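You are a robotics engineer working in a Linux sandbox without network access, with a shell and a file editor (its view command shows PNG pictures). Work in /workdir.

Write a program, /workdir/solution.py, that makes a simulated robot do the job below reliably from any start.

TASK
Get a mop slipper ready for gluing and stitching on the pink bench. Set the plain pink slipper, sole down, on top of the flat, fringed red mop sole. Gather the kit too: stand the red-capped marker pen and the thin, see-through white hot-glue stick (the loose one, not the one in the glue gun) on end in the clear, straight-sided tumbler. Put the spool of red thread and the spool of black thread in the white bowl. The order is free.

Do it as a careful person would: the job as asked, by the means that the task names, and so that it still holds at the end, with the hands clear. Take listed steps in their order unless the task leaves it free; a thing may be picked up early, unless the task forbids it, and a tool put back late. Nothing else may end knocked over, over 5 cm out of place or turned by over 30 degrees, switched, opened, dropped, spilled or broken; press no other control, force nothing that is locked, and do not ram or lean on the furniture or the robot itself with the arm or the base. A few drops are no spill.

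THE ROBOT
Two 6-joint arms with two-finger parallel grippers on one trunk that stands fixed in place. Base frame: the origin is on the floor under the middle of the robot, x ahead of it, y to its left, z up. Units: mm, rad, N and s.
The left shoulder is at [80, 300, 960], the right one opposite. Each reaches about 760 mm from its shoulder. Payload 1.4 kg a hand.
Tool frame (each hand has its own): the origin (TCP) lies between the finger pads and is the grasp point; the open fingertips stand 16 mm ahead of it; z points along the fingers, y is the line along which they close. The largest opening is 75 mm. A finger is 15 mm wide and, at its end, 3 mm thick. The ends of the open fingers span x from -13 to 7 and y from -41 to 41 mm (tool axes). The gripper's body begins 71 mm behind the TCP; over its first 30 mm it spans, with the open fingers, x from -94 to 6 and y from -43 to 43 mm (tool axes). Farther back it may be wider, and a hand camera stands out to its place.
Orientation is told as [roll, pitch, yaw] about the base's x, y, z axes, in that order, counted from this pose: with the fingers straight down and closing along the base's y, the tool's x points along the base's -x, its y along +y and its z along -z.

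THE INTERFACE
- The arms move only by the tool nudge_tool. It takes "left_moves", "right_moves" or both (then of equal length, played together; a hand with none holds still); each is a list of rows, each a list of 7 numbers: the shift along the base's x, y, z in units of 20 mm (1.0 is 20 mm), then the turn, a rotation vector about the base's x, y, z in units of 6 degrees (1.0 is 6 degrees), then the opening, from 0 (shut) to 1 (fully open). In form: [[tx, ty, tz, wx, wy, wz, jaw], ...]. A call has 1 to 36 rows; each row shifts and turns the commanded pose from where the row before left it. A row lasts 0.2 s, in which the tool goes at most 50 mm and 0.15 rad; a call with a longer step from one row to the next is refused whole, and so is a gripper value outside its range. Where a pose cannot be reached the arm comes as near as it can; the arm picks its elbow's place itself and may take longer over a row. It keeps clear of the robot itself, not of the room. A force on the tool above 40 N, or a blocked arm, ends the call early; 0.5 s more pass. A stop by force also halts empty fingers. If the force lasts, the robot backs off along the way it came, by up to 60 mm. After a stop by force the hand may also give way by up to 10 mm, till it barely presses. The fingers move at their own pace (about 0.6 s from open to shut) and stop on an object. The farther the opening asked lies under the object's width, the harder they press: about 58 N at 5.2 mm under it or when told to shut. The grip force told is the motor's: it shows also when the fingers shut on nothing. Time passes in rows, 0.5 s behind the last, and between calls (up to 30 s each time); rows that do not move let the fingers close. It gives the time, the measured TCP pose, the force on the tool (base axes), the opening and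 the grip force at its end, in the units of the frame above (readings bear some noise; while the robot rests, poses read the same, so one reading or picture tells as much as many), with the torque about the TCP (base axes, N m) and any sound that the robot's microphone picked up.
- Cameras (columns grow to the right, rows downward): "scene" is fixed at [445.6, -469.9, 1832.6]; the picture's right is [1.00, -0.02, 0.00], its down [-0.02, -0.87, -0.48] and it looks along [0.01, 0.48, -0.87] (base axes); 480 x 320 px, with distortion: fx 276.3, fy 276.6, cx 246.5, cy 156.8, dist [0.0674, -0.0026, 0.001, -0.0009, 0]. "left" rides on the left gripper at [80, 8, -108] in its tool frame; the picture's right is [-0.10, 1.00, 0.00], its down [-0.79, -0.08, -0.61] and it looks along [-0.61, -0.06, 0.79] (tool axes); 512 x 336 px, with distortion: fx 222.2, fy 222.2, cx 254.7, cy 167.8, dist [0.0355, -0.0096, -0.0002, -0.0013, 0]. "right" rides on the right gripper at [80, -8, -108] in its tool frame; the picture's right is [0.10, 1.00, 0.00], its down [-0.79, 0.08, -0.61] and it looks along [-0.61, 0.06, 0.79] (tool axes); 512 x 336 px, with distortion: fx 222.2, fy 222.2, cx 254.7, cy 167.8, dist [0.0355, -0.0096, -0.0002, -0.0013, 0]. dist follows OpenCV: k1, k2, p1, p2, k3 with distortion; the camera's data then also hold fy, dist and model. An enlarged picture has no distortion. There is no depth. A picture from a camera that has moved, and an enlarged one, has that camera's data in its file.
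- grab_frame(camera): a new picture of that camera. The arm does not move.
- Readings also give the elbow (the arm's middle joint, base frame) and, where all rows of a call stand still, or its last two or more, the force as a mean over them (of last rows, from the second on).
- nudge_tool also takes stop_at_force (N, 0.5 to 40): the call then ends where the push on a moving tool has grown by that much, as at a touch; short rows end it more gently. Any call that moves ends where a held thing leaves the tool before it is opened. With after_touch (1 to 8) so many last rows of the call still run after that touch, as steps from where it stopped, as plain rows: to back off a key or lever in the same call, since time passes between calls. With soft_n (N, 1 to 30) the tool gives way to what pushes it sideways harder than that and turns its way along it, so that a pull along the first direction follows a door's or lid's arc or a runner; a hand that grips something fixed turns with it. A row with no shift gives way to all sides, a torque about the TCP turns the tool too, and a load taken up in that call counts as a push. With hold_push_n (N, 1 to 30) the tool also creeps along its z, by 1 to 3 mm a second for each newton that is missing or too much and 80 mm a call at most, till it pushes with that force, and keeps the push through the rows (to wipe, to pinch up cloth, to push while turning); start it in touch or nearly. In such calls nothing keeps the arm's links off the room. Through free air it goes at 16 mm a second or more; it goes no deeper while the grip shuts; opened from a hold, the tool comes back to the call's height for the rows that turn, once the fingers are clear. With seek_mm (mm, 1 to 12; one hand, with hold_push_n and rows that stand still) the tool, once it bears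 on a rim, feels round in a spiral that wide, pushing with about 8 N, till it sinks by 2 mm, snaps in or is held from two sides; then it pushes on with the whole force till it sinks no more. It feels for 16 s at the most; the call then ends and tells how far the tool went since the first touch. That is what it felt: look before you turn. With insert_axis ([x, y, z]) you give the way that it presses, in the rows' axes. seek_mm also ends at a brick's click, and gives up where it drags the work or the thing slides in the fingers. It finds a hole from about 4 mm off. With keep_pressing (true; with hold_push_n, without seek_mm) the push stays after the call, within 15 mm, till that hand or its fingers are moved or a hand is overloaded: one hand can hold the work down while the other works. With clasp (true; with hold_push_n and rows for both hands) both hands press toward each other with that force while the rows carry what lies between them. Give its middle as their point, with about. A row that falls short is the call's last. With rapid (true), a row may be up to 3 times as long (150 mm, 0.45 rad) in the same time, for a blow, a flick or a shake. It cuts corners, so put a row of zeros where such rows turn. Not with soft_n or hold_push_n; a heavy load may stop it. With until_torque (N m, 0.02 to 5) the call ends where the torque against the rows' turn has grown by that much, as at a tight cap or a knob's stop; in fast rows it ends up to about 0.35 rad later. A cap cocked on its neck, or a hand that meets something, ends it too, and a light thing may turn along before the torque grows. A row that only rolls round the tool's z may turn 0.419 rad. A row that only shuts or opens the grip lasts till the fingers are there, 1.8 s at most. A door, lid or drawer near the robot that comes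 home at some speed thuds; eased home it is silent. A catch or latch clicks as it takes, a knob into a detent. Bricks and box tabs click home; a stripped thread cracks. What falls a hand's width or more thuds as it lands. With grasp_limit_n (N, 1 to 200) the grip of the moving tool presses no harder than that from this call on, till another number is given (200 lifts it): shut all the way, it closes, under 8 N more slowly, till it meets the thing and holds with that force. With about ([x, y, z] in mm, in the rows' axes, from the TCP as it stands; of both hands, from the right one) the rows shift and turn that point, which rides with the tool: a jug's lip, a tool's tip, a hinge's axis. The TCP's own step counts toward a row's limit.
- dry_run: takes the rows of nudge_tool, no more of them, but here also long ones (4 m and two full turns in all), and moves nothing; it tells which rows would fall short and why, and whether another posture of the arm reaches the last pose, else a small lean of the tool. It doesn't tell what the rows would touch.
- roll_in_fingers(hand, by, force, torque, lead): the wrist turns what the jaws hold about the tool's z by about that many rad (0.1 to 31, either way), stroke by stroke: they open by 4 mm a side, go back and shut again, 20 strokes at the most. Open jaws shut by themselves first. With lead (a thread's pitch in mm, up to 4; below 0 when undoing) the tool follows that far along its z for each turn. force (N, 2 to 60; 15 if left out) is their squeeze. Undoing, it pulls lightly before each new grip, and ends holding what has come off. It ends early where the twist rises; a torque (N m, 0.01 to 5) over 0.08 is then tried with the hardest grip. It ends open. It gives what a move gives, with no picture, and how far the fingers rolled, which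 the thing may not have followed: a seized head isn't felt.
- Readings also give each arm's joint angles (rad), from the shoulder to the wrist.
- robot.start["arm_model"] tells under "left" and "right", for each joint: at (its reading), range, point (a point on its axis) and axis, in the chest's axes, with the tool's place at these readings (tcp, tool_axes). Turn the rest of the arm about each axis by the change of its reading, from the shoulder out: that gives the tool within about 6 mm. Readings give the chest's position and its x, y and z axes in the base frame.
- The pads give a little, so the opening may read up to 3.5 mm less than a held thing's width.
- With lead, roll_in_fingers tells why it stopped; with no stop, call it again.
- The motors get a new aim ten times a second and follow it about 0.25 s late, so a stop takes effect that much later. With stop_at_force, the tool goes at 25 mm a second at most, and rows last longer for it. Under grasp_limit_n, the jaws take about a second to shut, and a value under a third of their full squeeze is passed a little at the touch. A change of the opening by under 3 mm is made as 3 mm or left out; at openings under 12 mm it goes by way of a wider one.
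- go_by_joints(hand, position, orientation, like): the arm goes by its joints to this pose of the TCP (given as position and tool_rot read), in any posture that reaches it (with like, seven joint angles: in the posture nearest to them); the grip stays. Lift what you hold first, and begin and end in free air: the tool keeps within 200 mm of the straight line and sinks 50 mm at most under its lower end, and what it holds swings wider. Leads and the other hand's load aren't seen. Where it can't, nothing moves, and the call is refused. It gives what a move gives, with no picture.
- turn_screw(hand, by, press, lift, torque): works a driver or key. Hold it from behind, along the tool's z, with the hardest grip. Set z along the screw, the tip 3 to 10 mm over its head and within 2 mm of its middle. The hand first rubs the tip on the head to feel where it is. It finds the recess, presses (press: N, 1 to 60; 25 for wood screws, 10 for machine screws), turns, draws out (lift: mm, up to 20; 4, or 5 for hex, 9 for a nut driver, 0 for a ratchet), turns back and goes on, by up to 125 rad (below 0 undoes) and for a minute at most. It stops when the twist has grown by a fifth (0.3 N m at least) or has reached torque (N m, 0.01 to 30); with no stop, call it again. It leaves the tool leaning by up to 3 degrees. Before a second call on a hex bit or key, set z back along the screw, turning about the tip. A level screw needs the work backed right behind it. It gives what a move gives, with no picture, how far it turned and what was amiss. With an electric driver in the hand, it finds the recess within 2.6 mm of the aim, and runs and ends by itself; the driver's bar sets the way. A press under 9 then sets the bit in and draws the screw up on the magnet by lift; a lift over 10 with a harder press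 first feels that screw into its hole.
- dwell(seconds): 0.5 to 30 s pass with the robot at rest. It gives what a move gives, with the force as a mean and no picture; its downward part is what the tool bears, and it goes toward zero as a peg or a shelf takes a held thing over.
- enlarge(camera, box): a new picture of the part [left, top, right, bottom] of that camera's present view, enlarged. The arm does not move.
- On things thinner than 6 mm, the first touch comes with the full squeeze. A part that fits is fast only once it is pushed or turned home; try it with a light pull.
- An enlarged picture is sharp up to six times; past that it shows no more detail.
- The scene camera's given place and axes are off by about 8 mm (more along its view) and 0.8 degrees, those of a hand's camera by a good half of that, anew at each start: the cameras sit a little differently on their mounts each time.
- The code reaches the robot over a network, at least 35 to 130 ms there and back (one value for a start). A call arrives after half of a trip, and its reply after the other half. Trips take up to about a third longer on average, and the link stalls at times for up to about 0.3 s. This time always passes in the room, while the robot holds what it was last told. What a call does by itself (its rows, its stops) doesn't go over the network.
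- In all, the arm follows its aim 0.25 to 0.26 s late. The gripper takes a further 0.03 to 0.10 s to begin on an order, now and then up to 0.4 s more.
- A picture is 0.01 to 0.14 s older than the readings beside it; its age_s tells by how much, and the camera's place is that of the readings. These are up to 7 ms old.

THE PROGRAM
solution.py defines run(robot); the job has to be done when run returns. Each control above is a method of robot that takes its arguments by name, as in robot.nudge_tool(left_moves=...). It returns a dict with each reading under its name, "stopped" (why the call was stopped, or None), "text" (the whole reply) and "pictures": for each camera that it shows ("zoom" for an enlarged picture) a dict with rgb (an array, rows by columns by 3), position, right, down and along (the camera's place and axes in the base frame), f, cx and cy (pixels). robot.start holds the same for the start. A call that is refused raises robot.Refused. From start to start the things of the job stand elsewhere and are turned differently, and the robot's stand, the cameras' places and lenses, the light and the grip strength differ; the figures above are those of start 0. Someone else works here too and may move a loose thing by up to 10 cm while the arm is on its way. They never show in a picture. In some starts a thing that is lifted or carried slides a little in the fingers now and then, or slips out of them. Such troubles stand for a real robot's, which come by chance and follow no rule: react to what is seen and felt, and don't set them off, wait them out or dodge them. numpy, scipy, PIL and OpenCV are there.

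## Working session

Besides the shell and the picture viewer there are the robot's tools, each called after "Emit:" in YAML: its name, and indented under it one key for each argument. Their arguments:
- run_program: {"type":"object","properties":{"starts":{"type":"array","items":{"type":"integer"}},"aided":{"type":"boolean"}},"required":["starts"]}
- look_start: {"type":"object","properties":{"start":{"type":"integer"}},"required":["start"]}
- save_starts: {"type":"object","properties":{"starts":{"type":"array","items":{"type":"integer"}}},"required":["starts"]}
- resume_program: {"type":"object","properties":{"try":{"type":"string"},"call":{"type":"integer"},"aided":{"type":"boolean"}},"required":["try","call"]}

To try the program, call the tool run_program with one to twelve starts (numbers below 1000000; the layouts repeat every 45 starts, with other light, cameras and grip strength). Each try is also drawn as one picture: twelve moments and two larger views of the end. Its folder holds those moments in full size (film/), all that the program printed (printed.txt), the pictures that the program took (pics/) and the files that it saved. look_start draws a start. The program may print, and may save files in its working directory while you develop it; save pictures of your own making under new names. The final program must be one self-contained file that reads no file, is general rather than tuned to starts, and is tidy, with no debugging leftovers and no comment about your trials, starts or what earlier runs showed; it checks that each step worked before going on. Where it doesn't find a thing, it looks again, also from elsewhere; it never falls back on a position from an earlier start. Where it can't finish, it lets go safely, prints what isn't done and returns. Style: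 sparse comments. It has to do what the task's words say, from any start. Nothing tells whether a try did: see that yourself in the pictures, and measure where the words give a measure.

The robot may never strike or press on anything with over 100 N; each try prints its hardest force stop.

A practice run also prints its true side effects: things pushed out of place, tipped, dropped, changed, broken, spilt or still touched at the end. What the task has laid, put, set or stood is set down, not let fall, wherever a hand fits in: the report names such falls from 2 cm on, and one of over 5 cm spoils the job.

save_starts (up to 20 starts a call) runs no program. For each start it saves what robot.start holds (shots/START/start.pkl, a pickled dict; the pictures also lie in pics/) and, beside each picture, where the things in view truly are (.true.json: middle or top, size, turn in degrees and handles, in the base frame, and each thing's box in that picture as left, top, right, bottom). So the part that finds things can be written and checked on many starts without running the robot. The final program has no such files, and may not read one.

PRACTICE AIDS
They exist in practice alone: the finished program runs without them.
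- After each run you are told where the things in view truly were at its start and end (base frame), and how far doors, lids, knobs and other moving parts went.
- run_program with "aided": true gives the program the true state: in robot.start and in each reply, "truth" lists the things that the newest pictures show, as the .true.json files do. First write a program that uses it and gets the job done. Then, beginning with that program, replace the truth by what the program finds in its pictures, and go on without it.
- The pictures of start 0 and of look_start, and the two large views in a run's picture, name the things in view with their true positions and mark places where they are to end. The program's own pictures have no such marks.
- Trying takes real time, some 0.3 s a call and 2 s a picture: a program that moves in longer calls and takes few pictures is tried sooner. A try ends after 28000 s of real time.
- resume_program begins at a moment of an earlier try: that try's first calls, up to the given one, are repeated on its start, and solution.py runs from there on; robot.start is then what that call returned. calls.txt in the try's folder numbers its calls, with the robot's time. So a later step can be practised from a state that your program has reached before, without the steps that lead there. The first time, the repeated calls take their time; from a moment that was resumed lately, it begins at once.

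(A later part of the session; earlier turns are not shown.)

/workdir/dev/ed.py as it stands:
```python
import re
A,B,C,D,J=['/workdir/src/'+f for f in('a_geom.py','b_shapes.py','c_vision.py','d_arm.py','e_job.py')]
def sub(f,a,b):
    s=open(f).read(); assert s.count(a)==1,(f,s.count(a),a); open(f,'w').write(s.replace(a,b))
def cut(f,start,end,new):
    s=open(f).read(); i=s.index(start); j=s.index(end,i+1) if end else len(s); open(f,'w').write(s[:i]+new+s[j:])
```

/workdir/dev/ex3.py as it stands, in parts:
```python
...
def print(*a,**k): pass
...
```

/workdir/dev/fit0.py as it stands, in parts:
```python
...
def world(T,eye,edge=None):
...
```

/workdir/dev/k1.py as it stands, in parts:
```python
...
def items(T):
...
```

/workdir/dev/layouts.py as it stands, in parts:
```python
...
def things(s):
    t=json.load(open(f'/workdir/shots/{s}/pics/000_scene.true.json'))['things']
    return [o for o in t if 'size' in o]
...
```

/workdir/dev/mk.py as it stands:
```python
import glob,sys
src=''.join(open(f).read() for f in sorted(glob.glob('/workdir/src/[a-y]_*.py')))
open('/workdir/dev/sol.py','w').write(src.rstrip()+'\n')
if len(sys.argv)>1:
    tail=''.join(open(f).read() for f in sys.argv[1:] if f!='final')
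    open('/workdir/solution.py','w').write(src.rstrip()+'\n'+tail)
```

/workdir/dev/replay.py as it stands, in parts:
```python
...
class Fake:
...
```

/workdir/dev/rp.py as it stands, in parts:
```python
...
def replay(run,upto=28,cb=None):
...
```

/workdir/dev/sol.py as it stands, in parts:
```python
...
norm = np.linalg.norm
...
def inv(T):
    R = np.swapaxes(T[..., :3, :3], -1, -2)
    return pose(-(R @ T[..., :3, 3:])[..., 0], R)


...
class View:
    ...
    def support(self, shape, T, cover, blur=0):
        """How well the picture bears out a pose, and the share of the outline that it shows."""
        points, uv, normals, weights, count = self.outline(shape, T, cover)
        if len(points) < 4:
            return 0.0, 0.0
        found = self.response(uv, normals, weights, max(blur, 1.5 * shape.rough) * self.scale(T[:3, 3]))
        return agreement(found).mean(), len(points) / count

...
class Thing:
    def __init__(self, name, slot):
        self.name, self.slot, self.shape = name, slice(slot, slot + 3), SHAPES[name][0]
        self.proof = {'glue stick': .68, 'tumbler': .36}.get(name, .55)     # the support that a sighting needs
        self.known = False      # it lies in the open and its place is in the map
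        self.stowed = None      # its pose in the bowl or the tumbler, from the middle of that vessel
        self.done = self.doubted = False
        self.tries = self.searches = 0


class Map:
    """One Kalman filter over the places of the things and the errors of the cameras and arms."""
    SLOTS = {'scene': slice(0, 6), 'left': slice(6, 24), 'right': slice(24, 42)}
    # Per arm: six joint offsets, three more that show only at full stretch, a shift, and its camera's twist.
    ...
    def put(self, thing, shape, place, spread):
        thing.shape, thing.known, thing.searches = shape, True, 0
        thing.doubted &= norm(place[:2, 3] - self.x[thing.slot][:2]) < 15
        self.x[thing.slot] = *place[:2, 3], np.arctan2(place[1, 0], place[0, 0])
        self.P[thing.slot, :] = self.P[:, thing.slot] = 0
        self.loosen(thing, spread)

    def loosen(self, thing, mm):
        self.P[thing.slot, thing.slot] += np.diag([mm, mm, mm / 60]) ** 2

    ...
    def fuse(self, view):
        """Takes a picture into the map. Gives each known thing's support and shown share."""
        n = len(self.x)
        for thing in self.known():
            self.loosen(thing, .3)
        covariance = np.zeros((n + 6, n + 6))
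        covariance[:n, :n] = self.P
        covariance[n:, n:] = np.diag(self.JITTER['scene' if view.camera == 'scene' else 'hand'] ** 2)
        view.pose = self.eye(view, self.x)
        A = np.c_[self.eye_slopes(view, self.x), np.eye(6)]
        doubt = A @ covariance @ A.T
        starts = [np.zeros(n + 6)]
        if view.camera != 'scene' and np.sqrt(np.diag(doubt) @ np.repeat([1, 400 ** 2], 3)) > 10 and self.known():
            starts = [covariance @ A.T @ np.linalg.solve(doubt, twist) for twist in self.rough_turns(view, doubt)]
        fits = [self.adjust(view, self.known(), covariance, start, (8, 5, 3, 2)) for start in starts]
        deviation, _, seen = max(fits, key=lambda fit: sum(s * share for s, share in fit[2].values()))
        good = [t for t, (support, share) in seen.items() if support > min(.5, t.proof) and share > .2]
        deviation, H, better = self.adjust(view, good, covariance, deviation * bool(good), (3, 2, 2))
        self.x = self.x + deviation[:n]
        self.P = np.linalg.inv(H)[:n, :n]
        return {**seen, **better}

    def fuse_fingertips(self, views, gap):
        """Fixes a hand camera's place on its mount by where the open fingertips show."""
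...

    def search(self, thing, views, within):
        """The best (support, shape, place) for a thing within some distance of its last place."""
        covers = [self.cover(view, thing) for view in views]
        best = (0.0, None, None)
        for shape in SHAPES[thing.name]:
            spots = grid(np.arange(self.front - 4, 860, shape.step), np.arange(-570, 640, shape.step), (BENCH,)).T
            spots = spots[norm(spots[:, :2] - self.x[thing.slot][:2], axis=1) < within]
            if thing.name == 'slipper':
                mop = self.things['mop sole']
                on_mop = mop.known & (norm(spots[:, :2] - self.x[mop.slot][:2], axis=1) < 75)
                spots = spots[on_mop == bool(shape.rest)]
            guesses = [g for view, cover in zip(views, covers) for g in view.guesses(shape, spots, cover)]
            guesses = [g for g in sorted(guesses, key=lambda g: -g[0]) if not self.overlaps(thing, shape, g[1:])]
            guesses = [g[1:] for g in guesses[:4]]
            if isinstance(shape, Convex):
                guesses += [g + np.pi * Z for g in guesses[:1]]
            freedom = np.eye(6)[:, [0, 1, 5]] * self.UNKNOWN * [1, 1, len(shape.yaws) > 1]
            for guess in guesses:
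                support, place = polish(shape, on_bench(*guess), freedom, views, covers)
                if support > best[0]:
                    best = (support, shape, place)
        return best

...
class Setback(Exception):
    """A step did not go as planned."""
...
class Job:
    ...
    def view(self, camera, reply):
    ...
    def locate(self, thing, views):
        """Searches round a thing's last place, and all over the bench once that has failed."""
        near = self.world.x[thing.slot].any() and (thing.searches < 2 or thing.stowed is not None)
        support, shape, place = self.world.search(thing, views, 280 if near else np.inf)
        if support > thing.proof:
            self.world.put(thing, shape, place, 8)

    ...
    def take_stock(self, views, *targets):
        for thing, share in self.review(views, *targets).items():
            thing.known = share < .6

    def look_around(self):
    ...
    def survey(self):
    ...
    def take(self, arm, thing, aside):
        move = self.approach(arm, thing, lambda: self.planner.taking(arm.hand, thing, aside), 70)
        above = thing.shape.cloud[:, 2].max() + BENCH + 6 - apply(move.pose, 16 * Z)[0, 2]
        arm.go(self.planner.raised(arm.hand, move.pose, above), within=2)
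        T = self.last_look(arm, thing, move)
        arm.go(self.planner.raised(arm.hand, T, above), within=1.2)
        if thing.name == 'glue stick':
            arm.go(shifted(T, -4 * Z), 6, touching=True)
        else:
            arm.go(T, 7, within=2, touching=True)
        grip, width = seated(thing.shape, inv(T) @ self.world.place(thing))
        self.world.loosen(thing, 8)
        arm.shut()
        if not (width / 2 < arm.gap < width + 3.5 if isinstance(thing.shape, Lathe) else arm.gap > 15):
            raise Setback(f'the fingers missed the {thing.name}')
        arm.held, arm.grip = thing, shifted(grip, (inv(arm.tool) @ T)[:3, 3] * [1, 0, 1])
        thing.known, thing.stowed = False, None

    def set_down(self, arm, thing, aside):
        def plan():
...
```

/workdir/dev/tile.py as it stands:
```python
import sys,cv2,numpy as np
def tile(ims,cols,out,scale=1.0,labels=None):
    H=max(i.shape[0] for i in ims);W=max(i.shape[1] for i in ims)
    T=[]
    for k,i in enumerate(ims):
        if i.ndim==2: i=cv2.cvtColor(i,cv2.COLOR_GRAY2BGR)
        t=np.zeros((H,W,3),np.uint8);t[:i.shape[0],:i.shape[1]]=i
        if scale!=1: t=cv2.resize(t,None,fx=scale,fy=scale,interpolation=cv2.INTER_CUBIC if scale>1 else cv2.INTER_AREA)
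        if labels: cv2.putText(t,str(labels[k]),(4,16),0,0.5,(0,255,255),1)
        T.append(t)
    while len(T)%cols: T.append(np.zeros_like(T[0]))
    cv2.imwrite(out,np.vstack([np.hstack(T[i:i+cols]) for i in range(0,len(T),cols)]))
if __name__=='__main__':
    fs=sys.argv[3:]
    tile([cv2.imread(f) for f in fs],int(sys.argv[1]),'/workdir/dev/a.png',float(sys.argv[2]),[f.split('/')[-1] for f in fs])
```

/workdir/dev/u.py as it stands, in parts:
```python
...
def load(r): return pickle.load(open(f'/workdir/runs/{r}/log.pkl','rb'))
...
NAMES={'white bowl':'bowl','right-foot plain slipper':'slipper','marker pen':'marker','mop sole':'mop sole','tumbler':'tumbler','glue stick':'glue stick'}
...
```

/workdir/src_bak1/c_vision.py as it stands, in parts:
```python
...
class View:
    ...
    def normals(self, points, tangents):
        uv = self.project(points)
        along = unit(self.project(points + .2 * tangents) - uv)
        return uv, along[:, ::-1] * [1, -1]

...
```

View /workdir/dev/a.png

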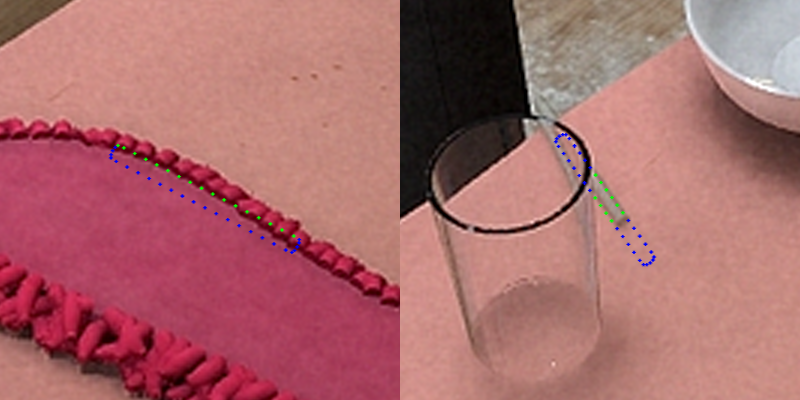

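```bash
cd /workdir/dev; cat > e7.py <<'E'
from ed import *
sub(C,"""        if len(points) < 4:
            return 0.0, 0.0
""","""        # One side of a lying thing is no different from any other straight edge.
        if len(points) < 4 or (shape.lying and norm(normals.mean(0)) > .7):
            return 0.0, 0.0
""")
sub(C,"""        self.done = self.doubted = False
""","""        self.witnesses = set()  # the cameras that have seen it at its last place
        self.phantoms = []      # places where it only seemed to be
        self.done = self.doubted = False
""")
sub(C,"""        self.tries = self.searches = 0
""","""        self.tries = self.searches = 0

    @property
    def confirmed(self):
        return len(self.witnesses) > 1
""")
sub(C,"""        thing.doubted &= norm(place[:2, 3] - self.x[thing.slot][:2]) < 15
""","""        if norm(place[:2, 3] - self.x[thing.slot][:2]) > 15:
            thing.doubted, thing.witnesses = False, set()
""")
sub(C,"""    def loosen(self, thing, mm):
""","""    def lose(self, thing):
        thing.known = False
        if not thing.confirmed:
            thing.phantoms.append(self.place(thing)[:3, 3])

    def loosen(self, thing, mm):
""")
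sub(C,"""        self.P = np.linalg.inv(H)[:n, :n]
""","""        self.P = np.linalg.inv(H)[:n, :n]
        for thing in good:
            thing.witnesses.add(view.camera)
""")
sub(C,"""    def search(self, thing, views, within):
        \"\"\"The best (support, shape, place) for a thing within some distance of its last place.\"\"\"
""","""    def search(self, thing, views, within, but=()):
        \"\"\"The best (support, shape, place) for a thing within some distance of its last place, some points apart.\"\"\"
""")
sub(C,"""            if thing.name == 'slipper':
                mop =""","""            for point in but:
                spots = spots[norm(spots - point, axis=1) > 30]
            if thing.name == 'slipper':
                mop =""")
sub(J,"""        \"\"\"Searches round a thing's last place, and all over the bench once that has failed.\"\"\"
        near = self.world.x[thing.slot].any() and (thing.searches < 2 or thing.stowed is not None)
        support, shape, place = self.world.search(thing, views, 280 if near else np.inf)
""","""        \"\"\"Searches round a thing's last sure place, and all over the bench if there is none or that has failed.\"\"\"
        choosy = thing.searches < 2 or thing.stowed is not None
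        within = 280 if choosy and thing.confirmed else np.inf
        support, shape, place = self.world.search(thing, views, within, thing.phantoms if choosy else ())
""")
sub(J,"""            thing.known = share < .6
""","""            if share > .6:
                self.world.lose(thing)
""")
sub(J,"""            raise Setback(f'the fingers missed the {thing.name}')
""","""            if not thing.confirmed:
                self.world.lose(thing)
            raise Setback(f'the fingers missed the {thing.name}')
""")
sub(J,"""        thing.known, thing.stowed = False, None
""","""        thing.known, thing.stowed = False, None
        thing.witnesses.add('fingers')
""")
sub(C,"the cameras that have seen it at its last place","the cameras (and fingers) that have found it at its last place")
E
python3 e7.py; python3 mk.py; awk 'length>120' sol.py; ls ../runs/*/log.pkl | wc -l; ls ../runs/*/log.pkl | cut -d/ -f3 | cut -c1-3 | uniq -c; nproc
```

```text
145
      1 005
      8 006
      5 007
      1 008
      1 009
      1 010
     12 011
      4 012
      2 013
      1 014
     11 015
      3 016
      8 017
      6 018
      8 019
      7 020
      7 022
      9 023
     11 024
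      5 025
     11 026
     10 028
     12 029
      1 032
2
```

```bash
cd /workdir/dev; cat > g5.py <<'E'
"""replays surveys of logged runs and compares with truth"""
import os; os.environ['OMP_NUM_THREADS']=os.environ['OPENBLAS_NUM_THREADS']='1'
from u import *
import sol, replay, glob
from multiprocessing import Pool
cv2.setNumThreads(1)
def one(f):
    L=pickle.load(open(f,'rb')); r=replay.Fake(L); job=sol.Job(r)
    try: job.survey()
    except replay.End as e: return f.split('/')[3]+' END'
    T={}
    for n,k,rep in L[:r.i+1]:
        for t in rep.get('truth') or []: T[t['name'],tuple(np.round(np.array(t['centre'][:2])/20))]=np.array(t['centre'][:2])
    bad=[]
    for t in job.world.things.values():
        c=[p for (n,_),p in T.items() if NAMES.get(n)==t.name or (n=='thread spool' and 'spool' in t.name)]
        e=min([norm(p-job.world.x[t.slot][:2]) for p in c],default=-1)
        if not t.known or e>5 or not t.confirmed or t.phantoms: bad.append('%s k%d e%.0f w%d p%d'%(t.name,t.known,e,len(t.witnesses),len(t.phantoms)))
    return f.split('/')[3]+' '+'; '.join(bad) if bad else ''
if __name__=='__main__':
    F=sum([sorted(glob.glob('/workdir/runs/%s_*/log.pkl'%p)) for p in sys.argv[1:]],[])
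    with Pool(2) as p:
        for s in p.imap(one,F):
            if s: print(s,flush=True)
    print(len(F),'done')
E
python3 g5.py 032 029 028 026 025 024 023 022 020 019
```

```text
032_start4070 mop sole k1 e5 w3 p0; glue stick k1 e15 w2 p0
029_start286 marker k1 e5 w2 p0; glue stick k1 e7 w3 p0
029_start288 marker k1 e2 w0 p0
029_start3054 glue stick k1 e9 w3 p0
029_start331 glue stick k1 e6 w3 p0
Still running in the background as job /tmp/bash_jobs.1000/cf298ace92cb (pid 4714).
```

```bash
J=/tmp/bash_jobs.1000/cf298ace92cb; for i in $(seq 56); do [ -f $J/rc ] && break; sleep 10; done; cat $J/stdout $J/stderr
```

```text
032_start4070 mop sole k1 e5 w3 p0; glue stick k1 e15 w2 p0
029_start286 marker k1 e5 w2 p0; glue stick k1 e7 w3 p0
029_start288 marker k1 e2 w0 p0
029_start3054 glue stick k1 e9 w3 p0
029_start331 glue stick k1 e6 w3 p0
029_start354 glue stick k1 e7 w2 p0
029_start378 red spool k1 e6 w2 p0; tumbler k1 e6 w1 p0
029_start489 glue stick k1 e8 w3 p0
029_start534 glue stick k1 e6 w3 p0
029_start579 mop sole k1 e10 w2 p0; marker k1 e3 w0 p0; glue stick k0 e4 w1 p1
029_start624 glue stick k1 e7 w3 p0
028_start264 mop sole k1 e5 w2 p0; slipper k1 e5 w3 p0; marker k1 e5 w2 p0; red spool k1 e6 w3 p0; tumbler k1 e5 w2 p0; glue stick k1 e9 w3 p0
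028_start288 marker k1 e2 w0 p0
028_start3054 glue stick k1 e8 w3 p0
028_start354 glue stick k1 e7 w2 p0
028_start378 red spool k1 e6 w2 p0; tumbler k1 e5 w2 p0
028_start399 glue stick k1 e9 w3 p0
```

```bash
J=/tmp/bash_jobs.1000/cf298ace92cb; kill -- -$(cat $J/pid); cd /workdir/dev; for r in 029_start3054 029_start579 029_start354 028_start264 029_start286; do grep -m1 -A3 " survey " ../runs/$r/notes.txt | tail -1 | grep -oE "(mop s|glue ) \[[^]]*\]" | tr '\n' ' '; echo; done; python3 - <<'E'
from u import *
L=load('029_start3054')
print([ (i,t['centre']) for i,(n,k,r) in enumerate(L[:34]) for t in r.get('truth') or [] if t['name']=='glue stick'][:3])
E
grep -E "glue" ../runs/029_start579/notes.txt | sed -E 's/(mop s|bowl|slipp|marke|red s|black|tumbl):\[[^]]*\] ?//g' | cut -c1-100 | head -20
```

```text
mop s [584.1 484.7   1.8] glue  [ 464.8 -172.6   76.9] 
mop s [585.  477.    1.8] glue  [ 463.7 -165.9   77.2] 
mop s [581.8 487.7   2.1] glue  [ 464.4 -171.2   77.8] 
mop s [578.7 488.6   2.1] glue  [ 468.2 -155.    77.6] 
mop s [541.  450.3 -89.7] glue  [ 481.1 -157.9   71.7] 
[(0, [466.0, -164.0, 803.0]), (1, [466.0, -164.0, 803.0]), (2, [466.0, -164.0, 803.0])]
 14 search [glue stick,inf] -> [0.93,lying,[ 458.5 -177.7  800. ]] 
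 14 fuse [scene] -> glue :[0.93,1.00] 
 14 fuse [scene] -> glue :[0.94,1.00] 
 14 fuse [scene] -> glue :[0.99,0.45] 
 14 fuse [scene] -> glue :[0.96,1.00] 
 14 fuse [scene] -> glue :[0.95,1.00] 
 22 fuse [left] -> glue :[-0.55,0.74] 
 22 search [glue stick,140] -> [0.59,lying,[ 445.3 -129.8  800. ]] 
 22 search [glue stick,280] -> [0.59,lying,[ 445.3 -129.8  800. ]] 
 31 search [glue stick,280] -> [0.91,lying,[ 463.7 -165.9  800. ]] 
    mop s [585.  477.    1.8] bowl [520.5  79.7   0. ] slipp [599.6 257.5  -0.1] marke [ 520.5 -300.
 37 fuse [right] -> glue :[0.94,0.17] 
 37 fuse [scene] -> glue :[0.93,0.17] 
 41 fuse [right] -> glue :[0.86,0.40] 
 49 fuse [scene] -> glue :[0.99,0.43] 
 59 fuse [scene] -> glue :[0.99,0.43] 
 64 fuse [scene] -> glue :[0.99,0.43] 
 68 fuse [scene] -> glue :[0.99,0.26] 
 72 fuse [scene] -> glue :[0.98,0.24] 
 79 fuse [scene] -> glue :[1.00,0.43] 
```

```bash
cd /workdir/dev; cat > e8.py <<'E'
from ed import *
sub(C,"""        # One side of a lying thing is no different from any other straight edge.
        if len(points) < 4 or (shape.lying and norm(normals.mean(0)) > .7):
""","""        # One side of a thin thing is no different from any other straight edge.
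        if len(points) < 4 or (shape.radius < 5 and norm(normals.mean(0)) > .7):
""")
E
python3 e8.py; python3 mk.py tail.py
```

```text
(no output)
```

Emit:
run_program:
  starts: [4070,4073,4074,4075,4076,4077,4078,4079,4080,4081,4082,4083]
  aided: true

```text
start 4070: the program ran to its end; ended at 360 s after 205 calls; force stops 0; side effects: mop sole was pushed out of place; picture: runs/033_start4070/film.png
truly, at the start (base frame, mm): thread spool middle [659.0, -106.0, 821.0], turned -153.0 degrees; white bowl middle [533.0, -42.0, 831.0], turned -87.0 degrees; thread spool middle [679.0, -275.0, 821.0], turned 37.0 degrees; glue stick middle [486.0, -177.0, 803.0], turned 167.0 degrees; tumbler middle [555.0, -260.0, 855.0], turned 114.0 degrees; marker pen middle [612.0, -386.0, 809.0], turned 164.0 degrees; right-foot plain slipper middle [636.0, 164.0, 834.0], turned 3.0 degrees; mop sole middle [644.0, 382.0, 808.0], turned 177.0 degrees; mending drawer middle [670.0, -333.0, 673.0], slid to 0.0 (shut 0.0, open 340.0); craft drawer middle [670.0, 200.0, 673.0], slid to 0.0 (shut 0.0, open 340.0)
truly, at the end (base frame, mm): thread spool middle [553.0, -43.0, 828.0], turned -105.0 degrees; white bowl middle [533.0, -42.0, 831.0], turned -87.0 degrees; thread spool middle [517.0, -40.0, 828.0], turned -20.0 degrees; glue stick middle [556.0, -281.0, 858.0], turned -82.0 degrees; tumbler middle [555.0, -260.0, 855.0], turned 114.0 degrees; marker pen middle [550.0, -254.0, 877.0], turned -39.0 degrees; right-foot plain slipper middle [638.0, 436.0, 850.0], turned 15.0 degrees; mop sole middle [639.0, 440.0, 808.0], turned -160.0 degrees
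truly, parts that move: mending drawer slides from 0 (shut) to 340 (open) mm: 0 at the start, 0 to 0 on the way, 0 at the end; craft drawer slides from 0 (shut) to 340 (open) mm: 0 at the start, 0 to 0 on the way, 0 at the end; glue gun trigger slides from 0 (shut) to 14 (open) mm: -0 at the start, -0 to -0 on the way, -0 at the end; loaded glue stick slides from 0 (shut) to 80 (open) mm: 0 at the start, 0 to 0 on the way, 0 at the end

start 4073: the program ran to its end; ended at 328 s after 174 calls; force stops 0; side effects: none; picture: runs/033_start4073/film.png
truly, at the start (base frame, mm): thread spool middle [613.0, -160.0, 821.0], turned 58.0 degrees; white bowl middle [548.0, 10.0, 831.0], turned -2.0 degrees; thread spool middle [543.0, -150.0, 821.0], turned -171.0 degrees; glue stick middle [502.0, -99.0, 803.0], turned -179.0 degrees; tumbler middle [612.0, -294.0, 855.0], turned -101.0 degrees; marker pen middle [486.0, -292.0, 809.0], turned 129.0 degrees; right-foot plain slipper middle [600.0, 161.0, 834.0], turned 0.0 degrees; mop sole middle [625.0, 339.0, 808.0], turned -171.0 degrees; mending drawer middle [670.0, -283.0, 673.0], slid to 0.0 (shut 0.0, open 340.0); craft drawer middle [670.0, 250.0, 673.0], slid to 0.0 (shut 0.0, open 340.0)
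truly, at the end (base frame, mm): thread spool middle [563.0, 18.0, 828.0], turned 75.0 degrees; white bowl middle [548.0, 10.0, 831.0], turned -2.0 degrees; thread spool middle [532.0, 1.0, 828.0], turned -156.0 degrees; glue stick middle [610.0, -315.0, 858.0], turned -100.0 degrees; tumbler middle [612.0, -294.0, 855.0], turned -101.0 degrees; marker pen middle [613.0, -286.0, 877.0], turned 23.0 degrees; right-foot plain slipper middle [624.0, 339.0, 850.0], turned 7.0 degrees; mop sole middle [626.0, 339.0, 808.0], turned -171.0 degrees
truly, parts that move: mending drawer slides from 0 (shut) to 340 (open) mm: 0 at the start, 0 to 0 on the way, 0 at the end; craft drawer slides from 0 (shut) to 340 (open) mm: 0 at the start, 0 to 0 on the way, 0 at the end; glue gun trigger slides from 0 (shut) to 14 (open) mm: -0 at the start, -0 to -0 on the way, -0 at the end; loaded glue stick slides from 0 (shut) to 80 (open) mm: 0 at the start, 0 to 0 on the way, 0 at the end; glue gun switch slides from 0 (shut) to 12 (open) mm: 0 at the start, 0 to 0 on the way, 0 at the end

start 4074: the program ran to its end; ended at 334 s after 191 calls; force stops 0; side effects: none; picture: runs/033_start4074/film.png
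truly, at the start (base frame, mm): thread spool middle [635.0, -171.0, 821.0], turned 141.0 degrees; white bowl middle [505.0, 6.0, 831.0], turned -2.0 degrees; thread spool middle [681.0, -177.0, 821.0], turned -89.0 degrees; glue stick middle [532.0, -266.0, 803.0], turned 39.0 degrees; tumbler middle [743.0, -250.0, 855.0], turned -20.0 degrees; marker pen middle [526.0, -414.0, 809.0], turned 176.0 degrees; right-foot plain slipper middle [553.0, 202.0, 834.0], turned 167.0 degrees; mop sole middle [689.0, 410.0, 808.0], turned -175.0 degrees; mending drawer middle [670.0, -283.0, 673.0], slid to 0.0 (shut 0.0, open 340.0); craft drawer middle [670.0, 250.0, 673.0], slid to 0.0 (shut 0.0, open 340.0)
truly, at the end (base frame, mm): thread spool middle [519.0, 16.0, 828.0], turned 173.0 degrees; white bowl middle [505.0, 6.0, 831.0], turned -2.0 degrees; thread spool middle [490.0, -5.0, 828.0], turned -65.0 degrees; tumbler middle [743.0, -250.0, 855.0], turned -20.0 degrees; marker pen middle [743.0, -234.0, 876.0], turned -108.0 degrees; right-foot plain slipper middle [685.0, 409.0, 850.0], turned -174.0 degrees; mop sole middle [689.0, 411.0, 808.0], turned -175.0 degrees
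truly, parts that move: mending drawer slides from 0 (shut) to 340 (open) mm: 0 at the start, 0 to 0 on the way, 0 at the end; craft drawer slides from 0 (shut) to 340 (open) mm: 0 at the start, 0 to 0 on the way, 0 at the end; glue gun trigger slides from 0 (shut) to 14 (open) mm: -0 at the start, -0 to -0 on the way, -0 at the end; loaded glue stick slides from 0 (shut) to 80 (open) mm: 0 at the start, 0 to 0 on the way, 0 at the end; glue gun switch slides from 0 (shut) to 12 (open) mm: 0 at the start, 0 to 0 on the way, 0 at the end

start 4075: the program ran to its end; ended at 346 s after 196 calls; force stops 0; side effects: none; picture: runs/033_start4075/film.png
truly, at the start (base frame, mm): thread spool middle [677.0, -303.0, 821.0], turned -167.0 degrees; white bowl middle [638.0, -68.0, 831.0], turned 0.0 degrees; thread spool middle [524.0, -154.0, 821.0], turned 132.0 degrees; glue stick middle [670.0, -238.0, 803.0], turned -8.0 degrees; tumbler middle [632.0, -414.0, 855.0], turned 106.0 degrees; marker pen middle [533.0, -390.0, 809.0], turned 85.0 degrees; right-foot plain slipper middle [658.0, 142.0, 834.0], turned -171.0 degrees; mop sole middle [674.0, 319.0, 808.0], turned 5.0 degrees; mending drawer middle [720.0, -333.0, 673.0], slid to 0.0 (shut 0.0, open 340.0); craft drawer middle [720.0, 200.0, 673.0], slid to 0.0 (shut 0.0, open 340.0)
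truly, at the end (base frame, mm): thread spool middle [655.0, -63.0, 828.0], turned -135.0 degrees; white bowl middle [638.0, -68.0, 831.0], turned 0.0 degrees; thread spool middle [623.0, -77.0, 828.0], turned 136.0 degrees; tumbler middle [632.0, -414.0, 855.0], turned 106.0 degrees; marker pen middle [640.0, -406.0, 876.0], turned -6.0 degrees; right-foot plain slipper middle [672.0, 317.0, 850.0], turned -175.0 degrees; mop sole middle [674.0, 319.0, 808.0], turned 5.0 degrees
truly, parts that move: mending drawer slides from 0 (shut) to 340 (open) mm: 0 at the start, 0 to 0 on the way, 0 at the end; craft drawer slides from 0 (shut) to 340 (open) mm: 0 at the start, 0 to 0 on the way, 0 at the end; glue gun trigger slides from 0 (shut) to 14 (open) mm: -0 at the start, -0 to -0 on the way, -0 at the end; loaded glue stick slides from 0 (shut) to 80 (open) mm: 0 at the start, 0 to 0 on the way, 0 at the end

start 4076: the program ran to its end; ended at 341 s after 192 calls; force stops 0; side effects: none; picture: runs/033_start4076/film.png
truly, at the start (base frame, mm): thread spool middle [676.0, -66.0, 821.0], turned -152.0 degrees; white bowl middle [554.0, -5.0, 831.0], turned -89.0 degrees; thread spool middle [639.0, -168.0, 821.0], turned 33.0 degrees; glue stick middle [552.0, -215.0, 803.0], turned -166.0 degrees; tumbler middle [731.0, -259.0, 855.0], turned 30.0 degrees; marker pen middle [479.0, -352.0, 809.0], turned -104.0 degrees; right-foot plain slipper middle [614.0, 156.0, 834.0], turned -173.0 degrees; mop sole middle [605.0, 356.0, 808.0], turned 170.0 degrees; mending drawer middle [670.0, -283.0, 673.0], slid to 0.0 (shut 0.0, open 340.0); craft drawer middle [670.0, 250.0, 673.0], slid to 0.0 (shut 0.0, open 340.0)
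truly, at the end (base frame, mm): thread spool middle [572.0, 2.0, 828.0], turned -173.0 degrees; white bowl middle [554.0, -5.0, 831.0], turned -89.0 degrees; thread spool middle [541.0, -3.0, 828.0], turned 11.0 degrees; tumbler middle [731.0, -259.0, 855.0], turned 30.0 degrees; marker pen middle [723.0, -254.0, 877.0], turned 3.0 degrees; right-foot plain slipper middle [590.0, 353.0, 850.0], turned 170.0 degrees; mop sole middle [605.0, 357.0, 808.0], turned 170.0 degrees
truly, parts that move: mending drawer slides from 0 (shut) to 340 (open) mm: 0 at the start, 0 to 0 on the way, 0 at the end; craft drawer slides from 0 (shut) to 340 (open) mm: 0 at the start, 0 to 0 on the way, 0 at the end; glue gun trigger slides from 0 (shut) to 14 (open) mm: -0 at the start, -0 to -0 on the way, -0 at the end; loaded glue stick slides from 0 (shut) to 80 (open) mm: 0 at the start, 0 to 0 on the way, 0 at the end; glue gun switch slides from 0 (shut) to 12 (open) mm: 0 at the start, 0 to 0 on the way, 0 at the end

start 4077: the program ran to its end; ended at 438 s after 255 calls; force stops 0; side effects: none; picture: runs/033_start4077/film.png
truly, at the start (base frame, mm): thread spool middle [712.0, -223.0, 821.0], turned 153.0 degrees; white bowl middle [632.0, -5.0, 831.0], turned 122.0 degrees; thread spool middle [501.0, -55.0, 821.0], turned -78.0 degrees; glue stick middle [578.0, -213.0, 803.0], turned 12.0 degrees; tumbler middle [702.0, -338.0, 855.0], turned -82.0 degrees; marker pen middle [466.0, -171.0, 809.0], turned -94.0 degrees; right-foot plain slipper middle [600.0, 161.0, 834.0], turned 0.0 degrees; mop sole middle [663.0, 348.0, 808.0], turned 3.0 degrees; mending drawer middle [670.0, -283.0, 673.0], slid to 0.0 (shut 0.0, open 340.0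); craft drawer middle [670.0, 250.0, 673.0], slid to 0.0 (shut 0.0, open 340.0)
truly, at the end (base frame, mm): thread spool middle [644.0, 3.0, 828.0], turned -166.0 degrees; white bowl middle [632.0, -5.0, 831.0], turned 122.0 degrees; thread spool middle [619.0, -12.0, 828.0], turned -82.0 degrees; tumbler middle [702.0, -338.0, 855.0], turned -82.0 degrees; marker pen middle [703.0, -329.0, 876.0], turned -3.0 degrees; right-foot plain slipper middle [659.0, 350.0, 850.0], turned 3.0 degrees; mop sole middle [663.0, 348.0, 808.0], turned 3.0 degrees
truly, parts that move: mending drawer slides from 0 (shut) to 340 (open) mm: 0 at the start, 0 to 0 on the way, 0 at the end; craft drawer slides from 0 (shut) to 340 (open) mm: 0 at the start, 0 to 0 on the way, 0 at the end; glue gun trigger slides from 0 (shut) to 14 (open) mm: -0 at the start, -0 to -0 on the way, -0 at the end; loaded glue stick slides from 0 (shut) to 80 (open) mm: 0 at the start, 0 to 0 on the way, 0 at the end; glue gun switch slides from 0 (shut) to 12 (open) mm: 0 at the start, 0 to 0 on the way, 0 at the end

start 4078: the program ran to its end; ended at 334 s after 181 calls; force stops 0; side effects: none; picture: runs/033_start4078/film.png
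truly, at the start (base frame, mm): thread spool middle [681.0, -111.0, 821.0], turned 2.0 degrees; white bowl middle [569.0, 15.0, 831.0], turned 2.0 degrees; thread spool middle [707.0, -54.0, 821.0], turned 31.0 degrees; glue stick middle [548.0, -139.0, 803.0], turned -89.0 degrees; tumbler middle [654.0, -222.0, 855.0], turned -81.0 degrees; marker pen middle [572.0, -350.0, 809.0], turned -101.0 degrees; right-foot plain slipper middle [650.0, 161.0, 834.0], turned 0.0 degrees; mop sole middle [731.0, 422.0, 808.0], turned -1.0 degrees; mending drawer middle [720.0, -283.0, 673.0], slid to 0.0 (shut 0.0, open 340.0); craft drawer middle [720.0, 250.0, 673.0], slid to 0.0 (shut 0.0, open 340.0)
truly, at the end (base frame, mm): thread spool middle [586.0, 23.0, 828.0], turned 24.0 degrees; white bowl middle [569.0, 15.0, 831.0], turned 2.0 degrees; thread spool middle [552.0, 2.0, 828.0], turned 32.0 degrees; tumbler middle [654.0, -222.0, 855.0], turned -81.0 degrees; marker pen middle [647.0, -216.0, 877.0], turned 8.0 degrees; right-foot plain slipper middle [723.0, 422.0, 850.0], turned 0.0 degrees; mop sole middle [731.0, 422.0, 808.0], turned -1.0 degrees
truly, parts that move: mending drawer slides from 0 (shut) to 340 (open) mm: 0 at the start, 0 to 0 on the way, 0 at the end; craft drawer slides from 0 (shut) to 340 (open) mm: 0 at the start, 0 to 0 on the way, 0 at the end; glue gun trigger slides from 0 (shut) to 14 (open) mm: -0 at the start, -0 to -0 on the way, -0 at the end; glue gun switch slides from 0 (shut) to 12 (open) mm: 0 at the start, 0 to 0 on the way, 0 at the end

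start 4079: the program ran to its end; ended at 359 s after 197 calls; force stops 0; side effects: none; picture: runs/033_start4079/film.png
truly, at the start (base frame, mm): thread spool middle [720.0, -106.0, 821.0], turned -162.0 degrees; white bowl middle [563.0, -73.0, 831.0], turned 0.0 degrees; thread spool middle [630.0, -208.0, 821.0], turned 71.0 degrees; glue stick middle [540.0, -210.0, 803.0], turned 90.0 degrees; tumbler middle [705.0, -429.0, 855.0], turned -90.0 degrees; marker pen middle [601.0, -330.0, 809.0], turned 110.0 degrees; right-foot plain slipper middle [617.0, 98.0, 834.0], turned -169.0 degrees; mop sole middle [624.0, 365.0, 808.0], turned 92.0 degrees; mending drawer middle [720.0, -333.0, 673.0], slid to 0.0 (shut 0.0, open 340.0); craft drawer middle [720.0, 200.0, 673.0], slid to 0.0 (shut 0.0, open 340.0)
truly, at the end (base frame, mm): thread spool middle [580.0, -80.0, 828.0], turned -128.0 degrees; white bowl middle [563.0, -73.0, 831.0], turned 0.0 degrees; thread spool middle [547.0, -70.0, 828.0], turned 56.0 degrees; tumbler middle [705.0, -429.0, 855.0], turned -90.0 degrees; marker pen middle [714.0, -429.0, 876.0], turned 4.0 degrees; right-foot plain slipper middle [626.0, 368.0, 850.0], turned -92.0 degrees; mop sole middle [623.0, 365.0, 808.0], turned 92.0 degrees
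truly, parts that move: mending drawer slides from 0 (shut) to 340 (open) mm: 0 at the start, 0 to 0 on the way, 0 at the end; craft drawer slides from 0 (shut) to 340 (open) mm: 0 at the start, 0 to 0 on the way, 0 at the end; glue gun trigger slides from 0 (shut) to 14 (open) mm: -0 at the start, -0 to -0 on the way, -0 at the end

start 4080: the program ran to its end; ended at 346 s after 193 calls; force stops 0; side effects: none; picture: runs/033_start4080/film.png
truly, at the start (base frame, mm): thread spool middle [515.0, -128.0, 821.0], turned 117.0 degrees; white bowl middle [670.0, -63.0, 831.0], turned -154.0 degrees; thread spool middle [592.0, -332.0, 821.0], turned -178.0 degrees; glue stick middle [510.0, -279.0, 803.0], turned -124.0 degrees; tumbler middle [710.0, -308.0, 855.0], turned -157.0 degrees; marker pen middle [602.0, -434.0, 809.0], turned 129.0 degrees; right-foot plain slipper middle [600.0, 111.0, 834.0], turned 0.0 degrees; mop sole middle [625.0, 314.0, 808.0], turned 161.0 degrees; mending drawer middle [670.0, -333.0, 673.0], slid to 0.0 (shut 0.0, open 340.0); craft drawer middle [670.0, 200.0, 673.0], slid to 0.0 (shut 0.0, open 340.0)
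truly, at the end (base frame, mm): thread spool middle [691.0, -55.0, 828.0], turned 117.0 degrees; white bowl middle [670.0, -63.0, 831.0], turned -154.0 degrees; thread spool middle [665.0, -68.0, 828.0], turned -156.0 degrees; tumbler middle [710.0, -308.0, 855.0], turned -157.0 degrees; marker pen middle [718.0, -297.0, 875.0], turned -143.0 degrees; right-foot plain slipper middle [624.0, 314.0, 850.0], turned -19.0 degrees; mop sole middle [625.0, 313.0, 808.0], turned 161.0 degrees
truly, parts that move: mending drawer slides from 0 (shut) to 340 (open) mm: 0 at the start, 0 to 0 on the way, 0 at the end; craft drawer slides from 0 (shut) to 340 (open) mm: 0 at the start, 0 to 0 on the way, 0 at the end; glue gun trigger slides from 0 (shut) to 14 (open) mm: -0 at the start, -0 to -0 on the way, -0 at the end; glue gun switch slides from 0 (shut) to 12 (open) mm: 0 at the start, 0 to 0 on the way, 0 at the end; loaded glue stick slides from 0 (shut) to 80 (open) mm: 0 at the start, 0 to 0 on the way, 0 at the end

start 4081: the program ran to its end; ended at 351 s after 191 calls; force stops 0; side effects: none; picture: runs/033_start4081/film.png
truly, at the start (base frame, mm): thread spool middle [666.0, -199.0, 821.0], turned -142.0 degrees; white bowl middle [667.0, -3.0, 831.0], turned 101.0 degrees; thread spool middle [546.0, -74.0, 821.0], turned 156.0 degrees; glue stick middle [510.0, -218.0, 803.0], turned -163.0 degrees; tumbler middle [662.0, -355.0, 855.0], turned 159.0 degrees; marker pen middle [505.0, -436.0, 809.0], turned -105.0 degrees; right-foot plain slipper middle [608.0, 174.0, 834.0], turned -175.0 degrees; mop sole middle [576.0, 389.0, 808.0], turned 19.0 degrees; mending drawer middle [670.0, -283.0, 673.0], slid to 0.0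 (shut 0.0, open 340.0); craft drawer middle [670.0, 250.0, 673.0], slid to 0.0 (shut 0.0, open 340.0)
truly, at the end (base frame, mm): thread spool middle [653.0, -14.0, 828.0], turned -116.0 degrees; white bowl middle [667.0, -3.0, 831.0], turned 101.0 degrees; thread spool middle [678.0, 7.0, 823.0], turned 114.0 degrees; tumbler middle [662.0, -355.0, 855.0], turned 159.0 degrees; marker pen middle [659.0, -359.0, 876.0], turned -5.0 degrees; right-foot plain slipper middle [561.0, 422.0, 850.0], turned -175.0 degrees; mop sole middle [563.0, 430.0, 808.0], turned 3.0 degrees
truly, parts that move: mending drawer slides from 0 (shut) to 340 (open) mm: 0 at the start, 0 to 0 on the way, 0 at the end; craft drawer slides from 0 (shut) to 340 (open) mm: 0 at the start, 0 to 0 on the way, 0 at the end; glue gun trigger slides from 0 (shut) to 14 (open) mm: -0 at the start, -0 to -0 on the way, -0 at the end; loaded glue stick slides from 0 (shut) to 80 (open) mm: 0 at the start, 0 to 0 on the way, 0 at the end; glue gun switch slides from 0 (shut) to 12 (open) mm: 0 at the start, 0 to 0 on the way, 0 at the end

start 4082: the program ran to its end; ended at 368 s after 195 calls; force stops 0; side effects: none; picture: runs/033_start4082/film.png
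truly, at the start (base frame, mm): thread spool middle [769.0, -244.0, 821.0], turned -14.0 degrees; white bowl middle [540.0, -70.0, 831.0], turned 0.0 degrees; thread spool middle [668.0, -265.0, 821.0], turned 88.0 degrees; glue stick middle [478.0, -275.0, 803.0], turned 121.0 degrees; tumbler middle [587.0, -407.0, 855.0], turned 33.0 degrees; marker pen middle [574.0, -256.0, 809.0], turned 49.0 degrees; right-foot plain slipper middle [569.0, 72.0, 834.0], turned 1.0 degrees; mop sole middle [710.0, 257.0, 808.0], turned 178.0 degrees; mending drawer middle [670.0, -333.0, 673.0], slid to 0.0 (shut 0.0, open 340.0); craft drawer middle [670.0, 200.0, 673.0], slid to 0.0 (shut 0.0, open 340.0)
truly, at the end (base frame, mm): thread spool middle [549.0, -53.0, 828.0], turned -16.0 degrees; white bowl middle [540.0, -70.0, 831.0], turned 0.0 degrees; thread spool middle [525.0, -77.0, 828.0], turned 121.0 degrees; tumbler middle [587.0, -407.0, 855.0], turned 34.0 degrees; marker pen middle [573.0, -412.0, 875.0], turned 50.0 degrees; right-foot plain slipper middle [708.0, 259.0, 850.0], turned -2.0 degrees; mop sole middle [710.0, 256.0, 808.0], turned 178.0 degrees
truly, parts that move: mending drawer slides from 0 (shut) to 340 (open) mm: 0 at the start, 0 to 0 on the way, 0 at the end; craft drawer slides from 0 (shut) to 340 (open) mm: 0 at the start, 0 to 0 on the way, 0 at the end; glue gun trigger slides from 0 (shut) to 14 (open) mm: -0 at the start, -0 to -0 on the way, -0 at the end; glue gun switch slides from 0 (shut) to 12 (open) mm: 0 at the start, 0 to 0 on the way, 0 at the end; loaded glue stick slides from 0 (shut) to 80 (open) mm: 0 at the start, 0 to 0 on the way, 0 at the end

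start 4083: the program ran to its end; ended at 325 s after 179 calls; force stops 0; side effects: none; picture: runs/033_start4083/film.png
truly, at the start (base frame, mm): thread spool middle [542.0, -226.0, 821.0], turned 90.0 degrees; white bowl middle [535.0, -66.0, 831.0], turned -14.0 degrees; thread spool middle [662.0, -94.0, 821.0], turned 22.0 degrees; glue stick middle [496.0, -189.0, 803.0], turned 173.0 degrees; tumbler middle [646.0, -312.0, 855.0], turned -114.0 degrees; marker pen middle [531.0, -414.0, 809.0], turned -161.0 degrees; right-foot plain slipper middle [733.0, 185.0, 834.0], turned -39.0 degrees; mop sole middle [604.0, 412.0, 808.0], turned 178.0 degrees; mending drawer middle [670.0, -283.0, 673.0], slid to 0.0 (shut 0.0, open 340.0); craft drawer middle [670.0, 250.0, 673.0], slid to 0.0 (shut 0.0, open 340.0)
truly, at the end (base frame, mm): thread spool middle [552.0, -58.0, 828.0], turned 108.0 degrees; white bowl middle [535.0, -66.0, 831.0], turned -14.0 degrees; thread spool middle [517.0, -70.0, 828.0], turned 13.0 degrees; glue stick middle [636.0, -308.0, 852.0], turned -100.0 degrees; tumbler middle [646.0, -312.0, 855.0], turned -114.0 degrees; marker pen middle [657.0, -318.0, 875.0], turned 141.0 degrees; right-foot plain slipper middle [600.0, 408.0, 850.0], turned -2.0 degrees; mop sole middle [604.0, 412.0, 808.0], turned 178.0 degrees
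truly, parts that move: mending drawer slides from 0 (shut) to 340 (open) mm: 0 at the start, 0 to 0 on the way, 0 at the end; craft drawer slides from 0 (shut) to 340 (open) mm: 0 at the start, 0 to 0 on the way, 0 at the end; glue gun trigger slides from 0 (shut) to 14 (open) mm: -0 at the start, -0 to -0 on the way, -0 at the end; glue gun switch slides from 0 (shut) to 12 (open) mm: 0 at the start, 0 to 0 on the way, 0 at the end; loaded glue stick slides from 0 (shut) to 80 (open) mm: 0 at the start, 0 to 0 on the way, 0 at the end
```

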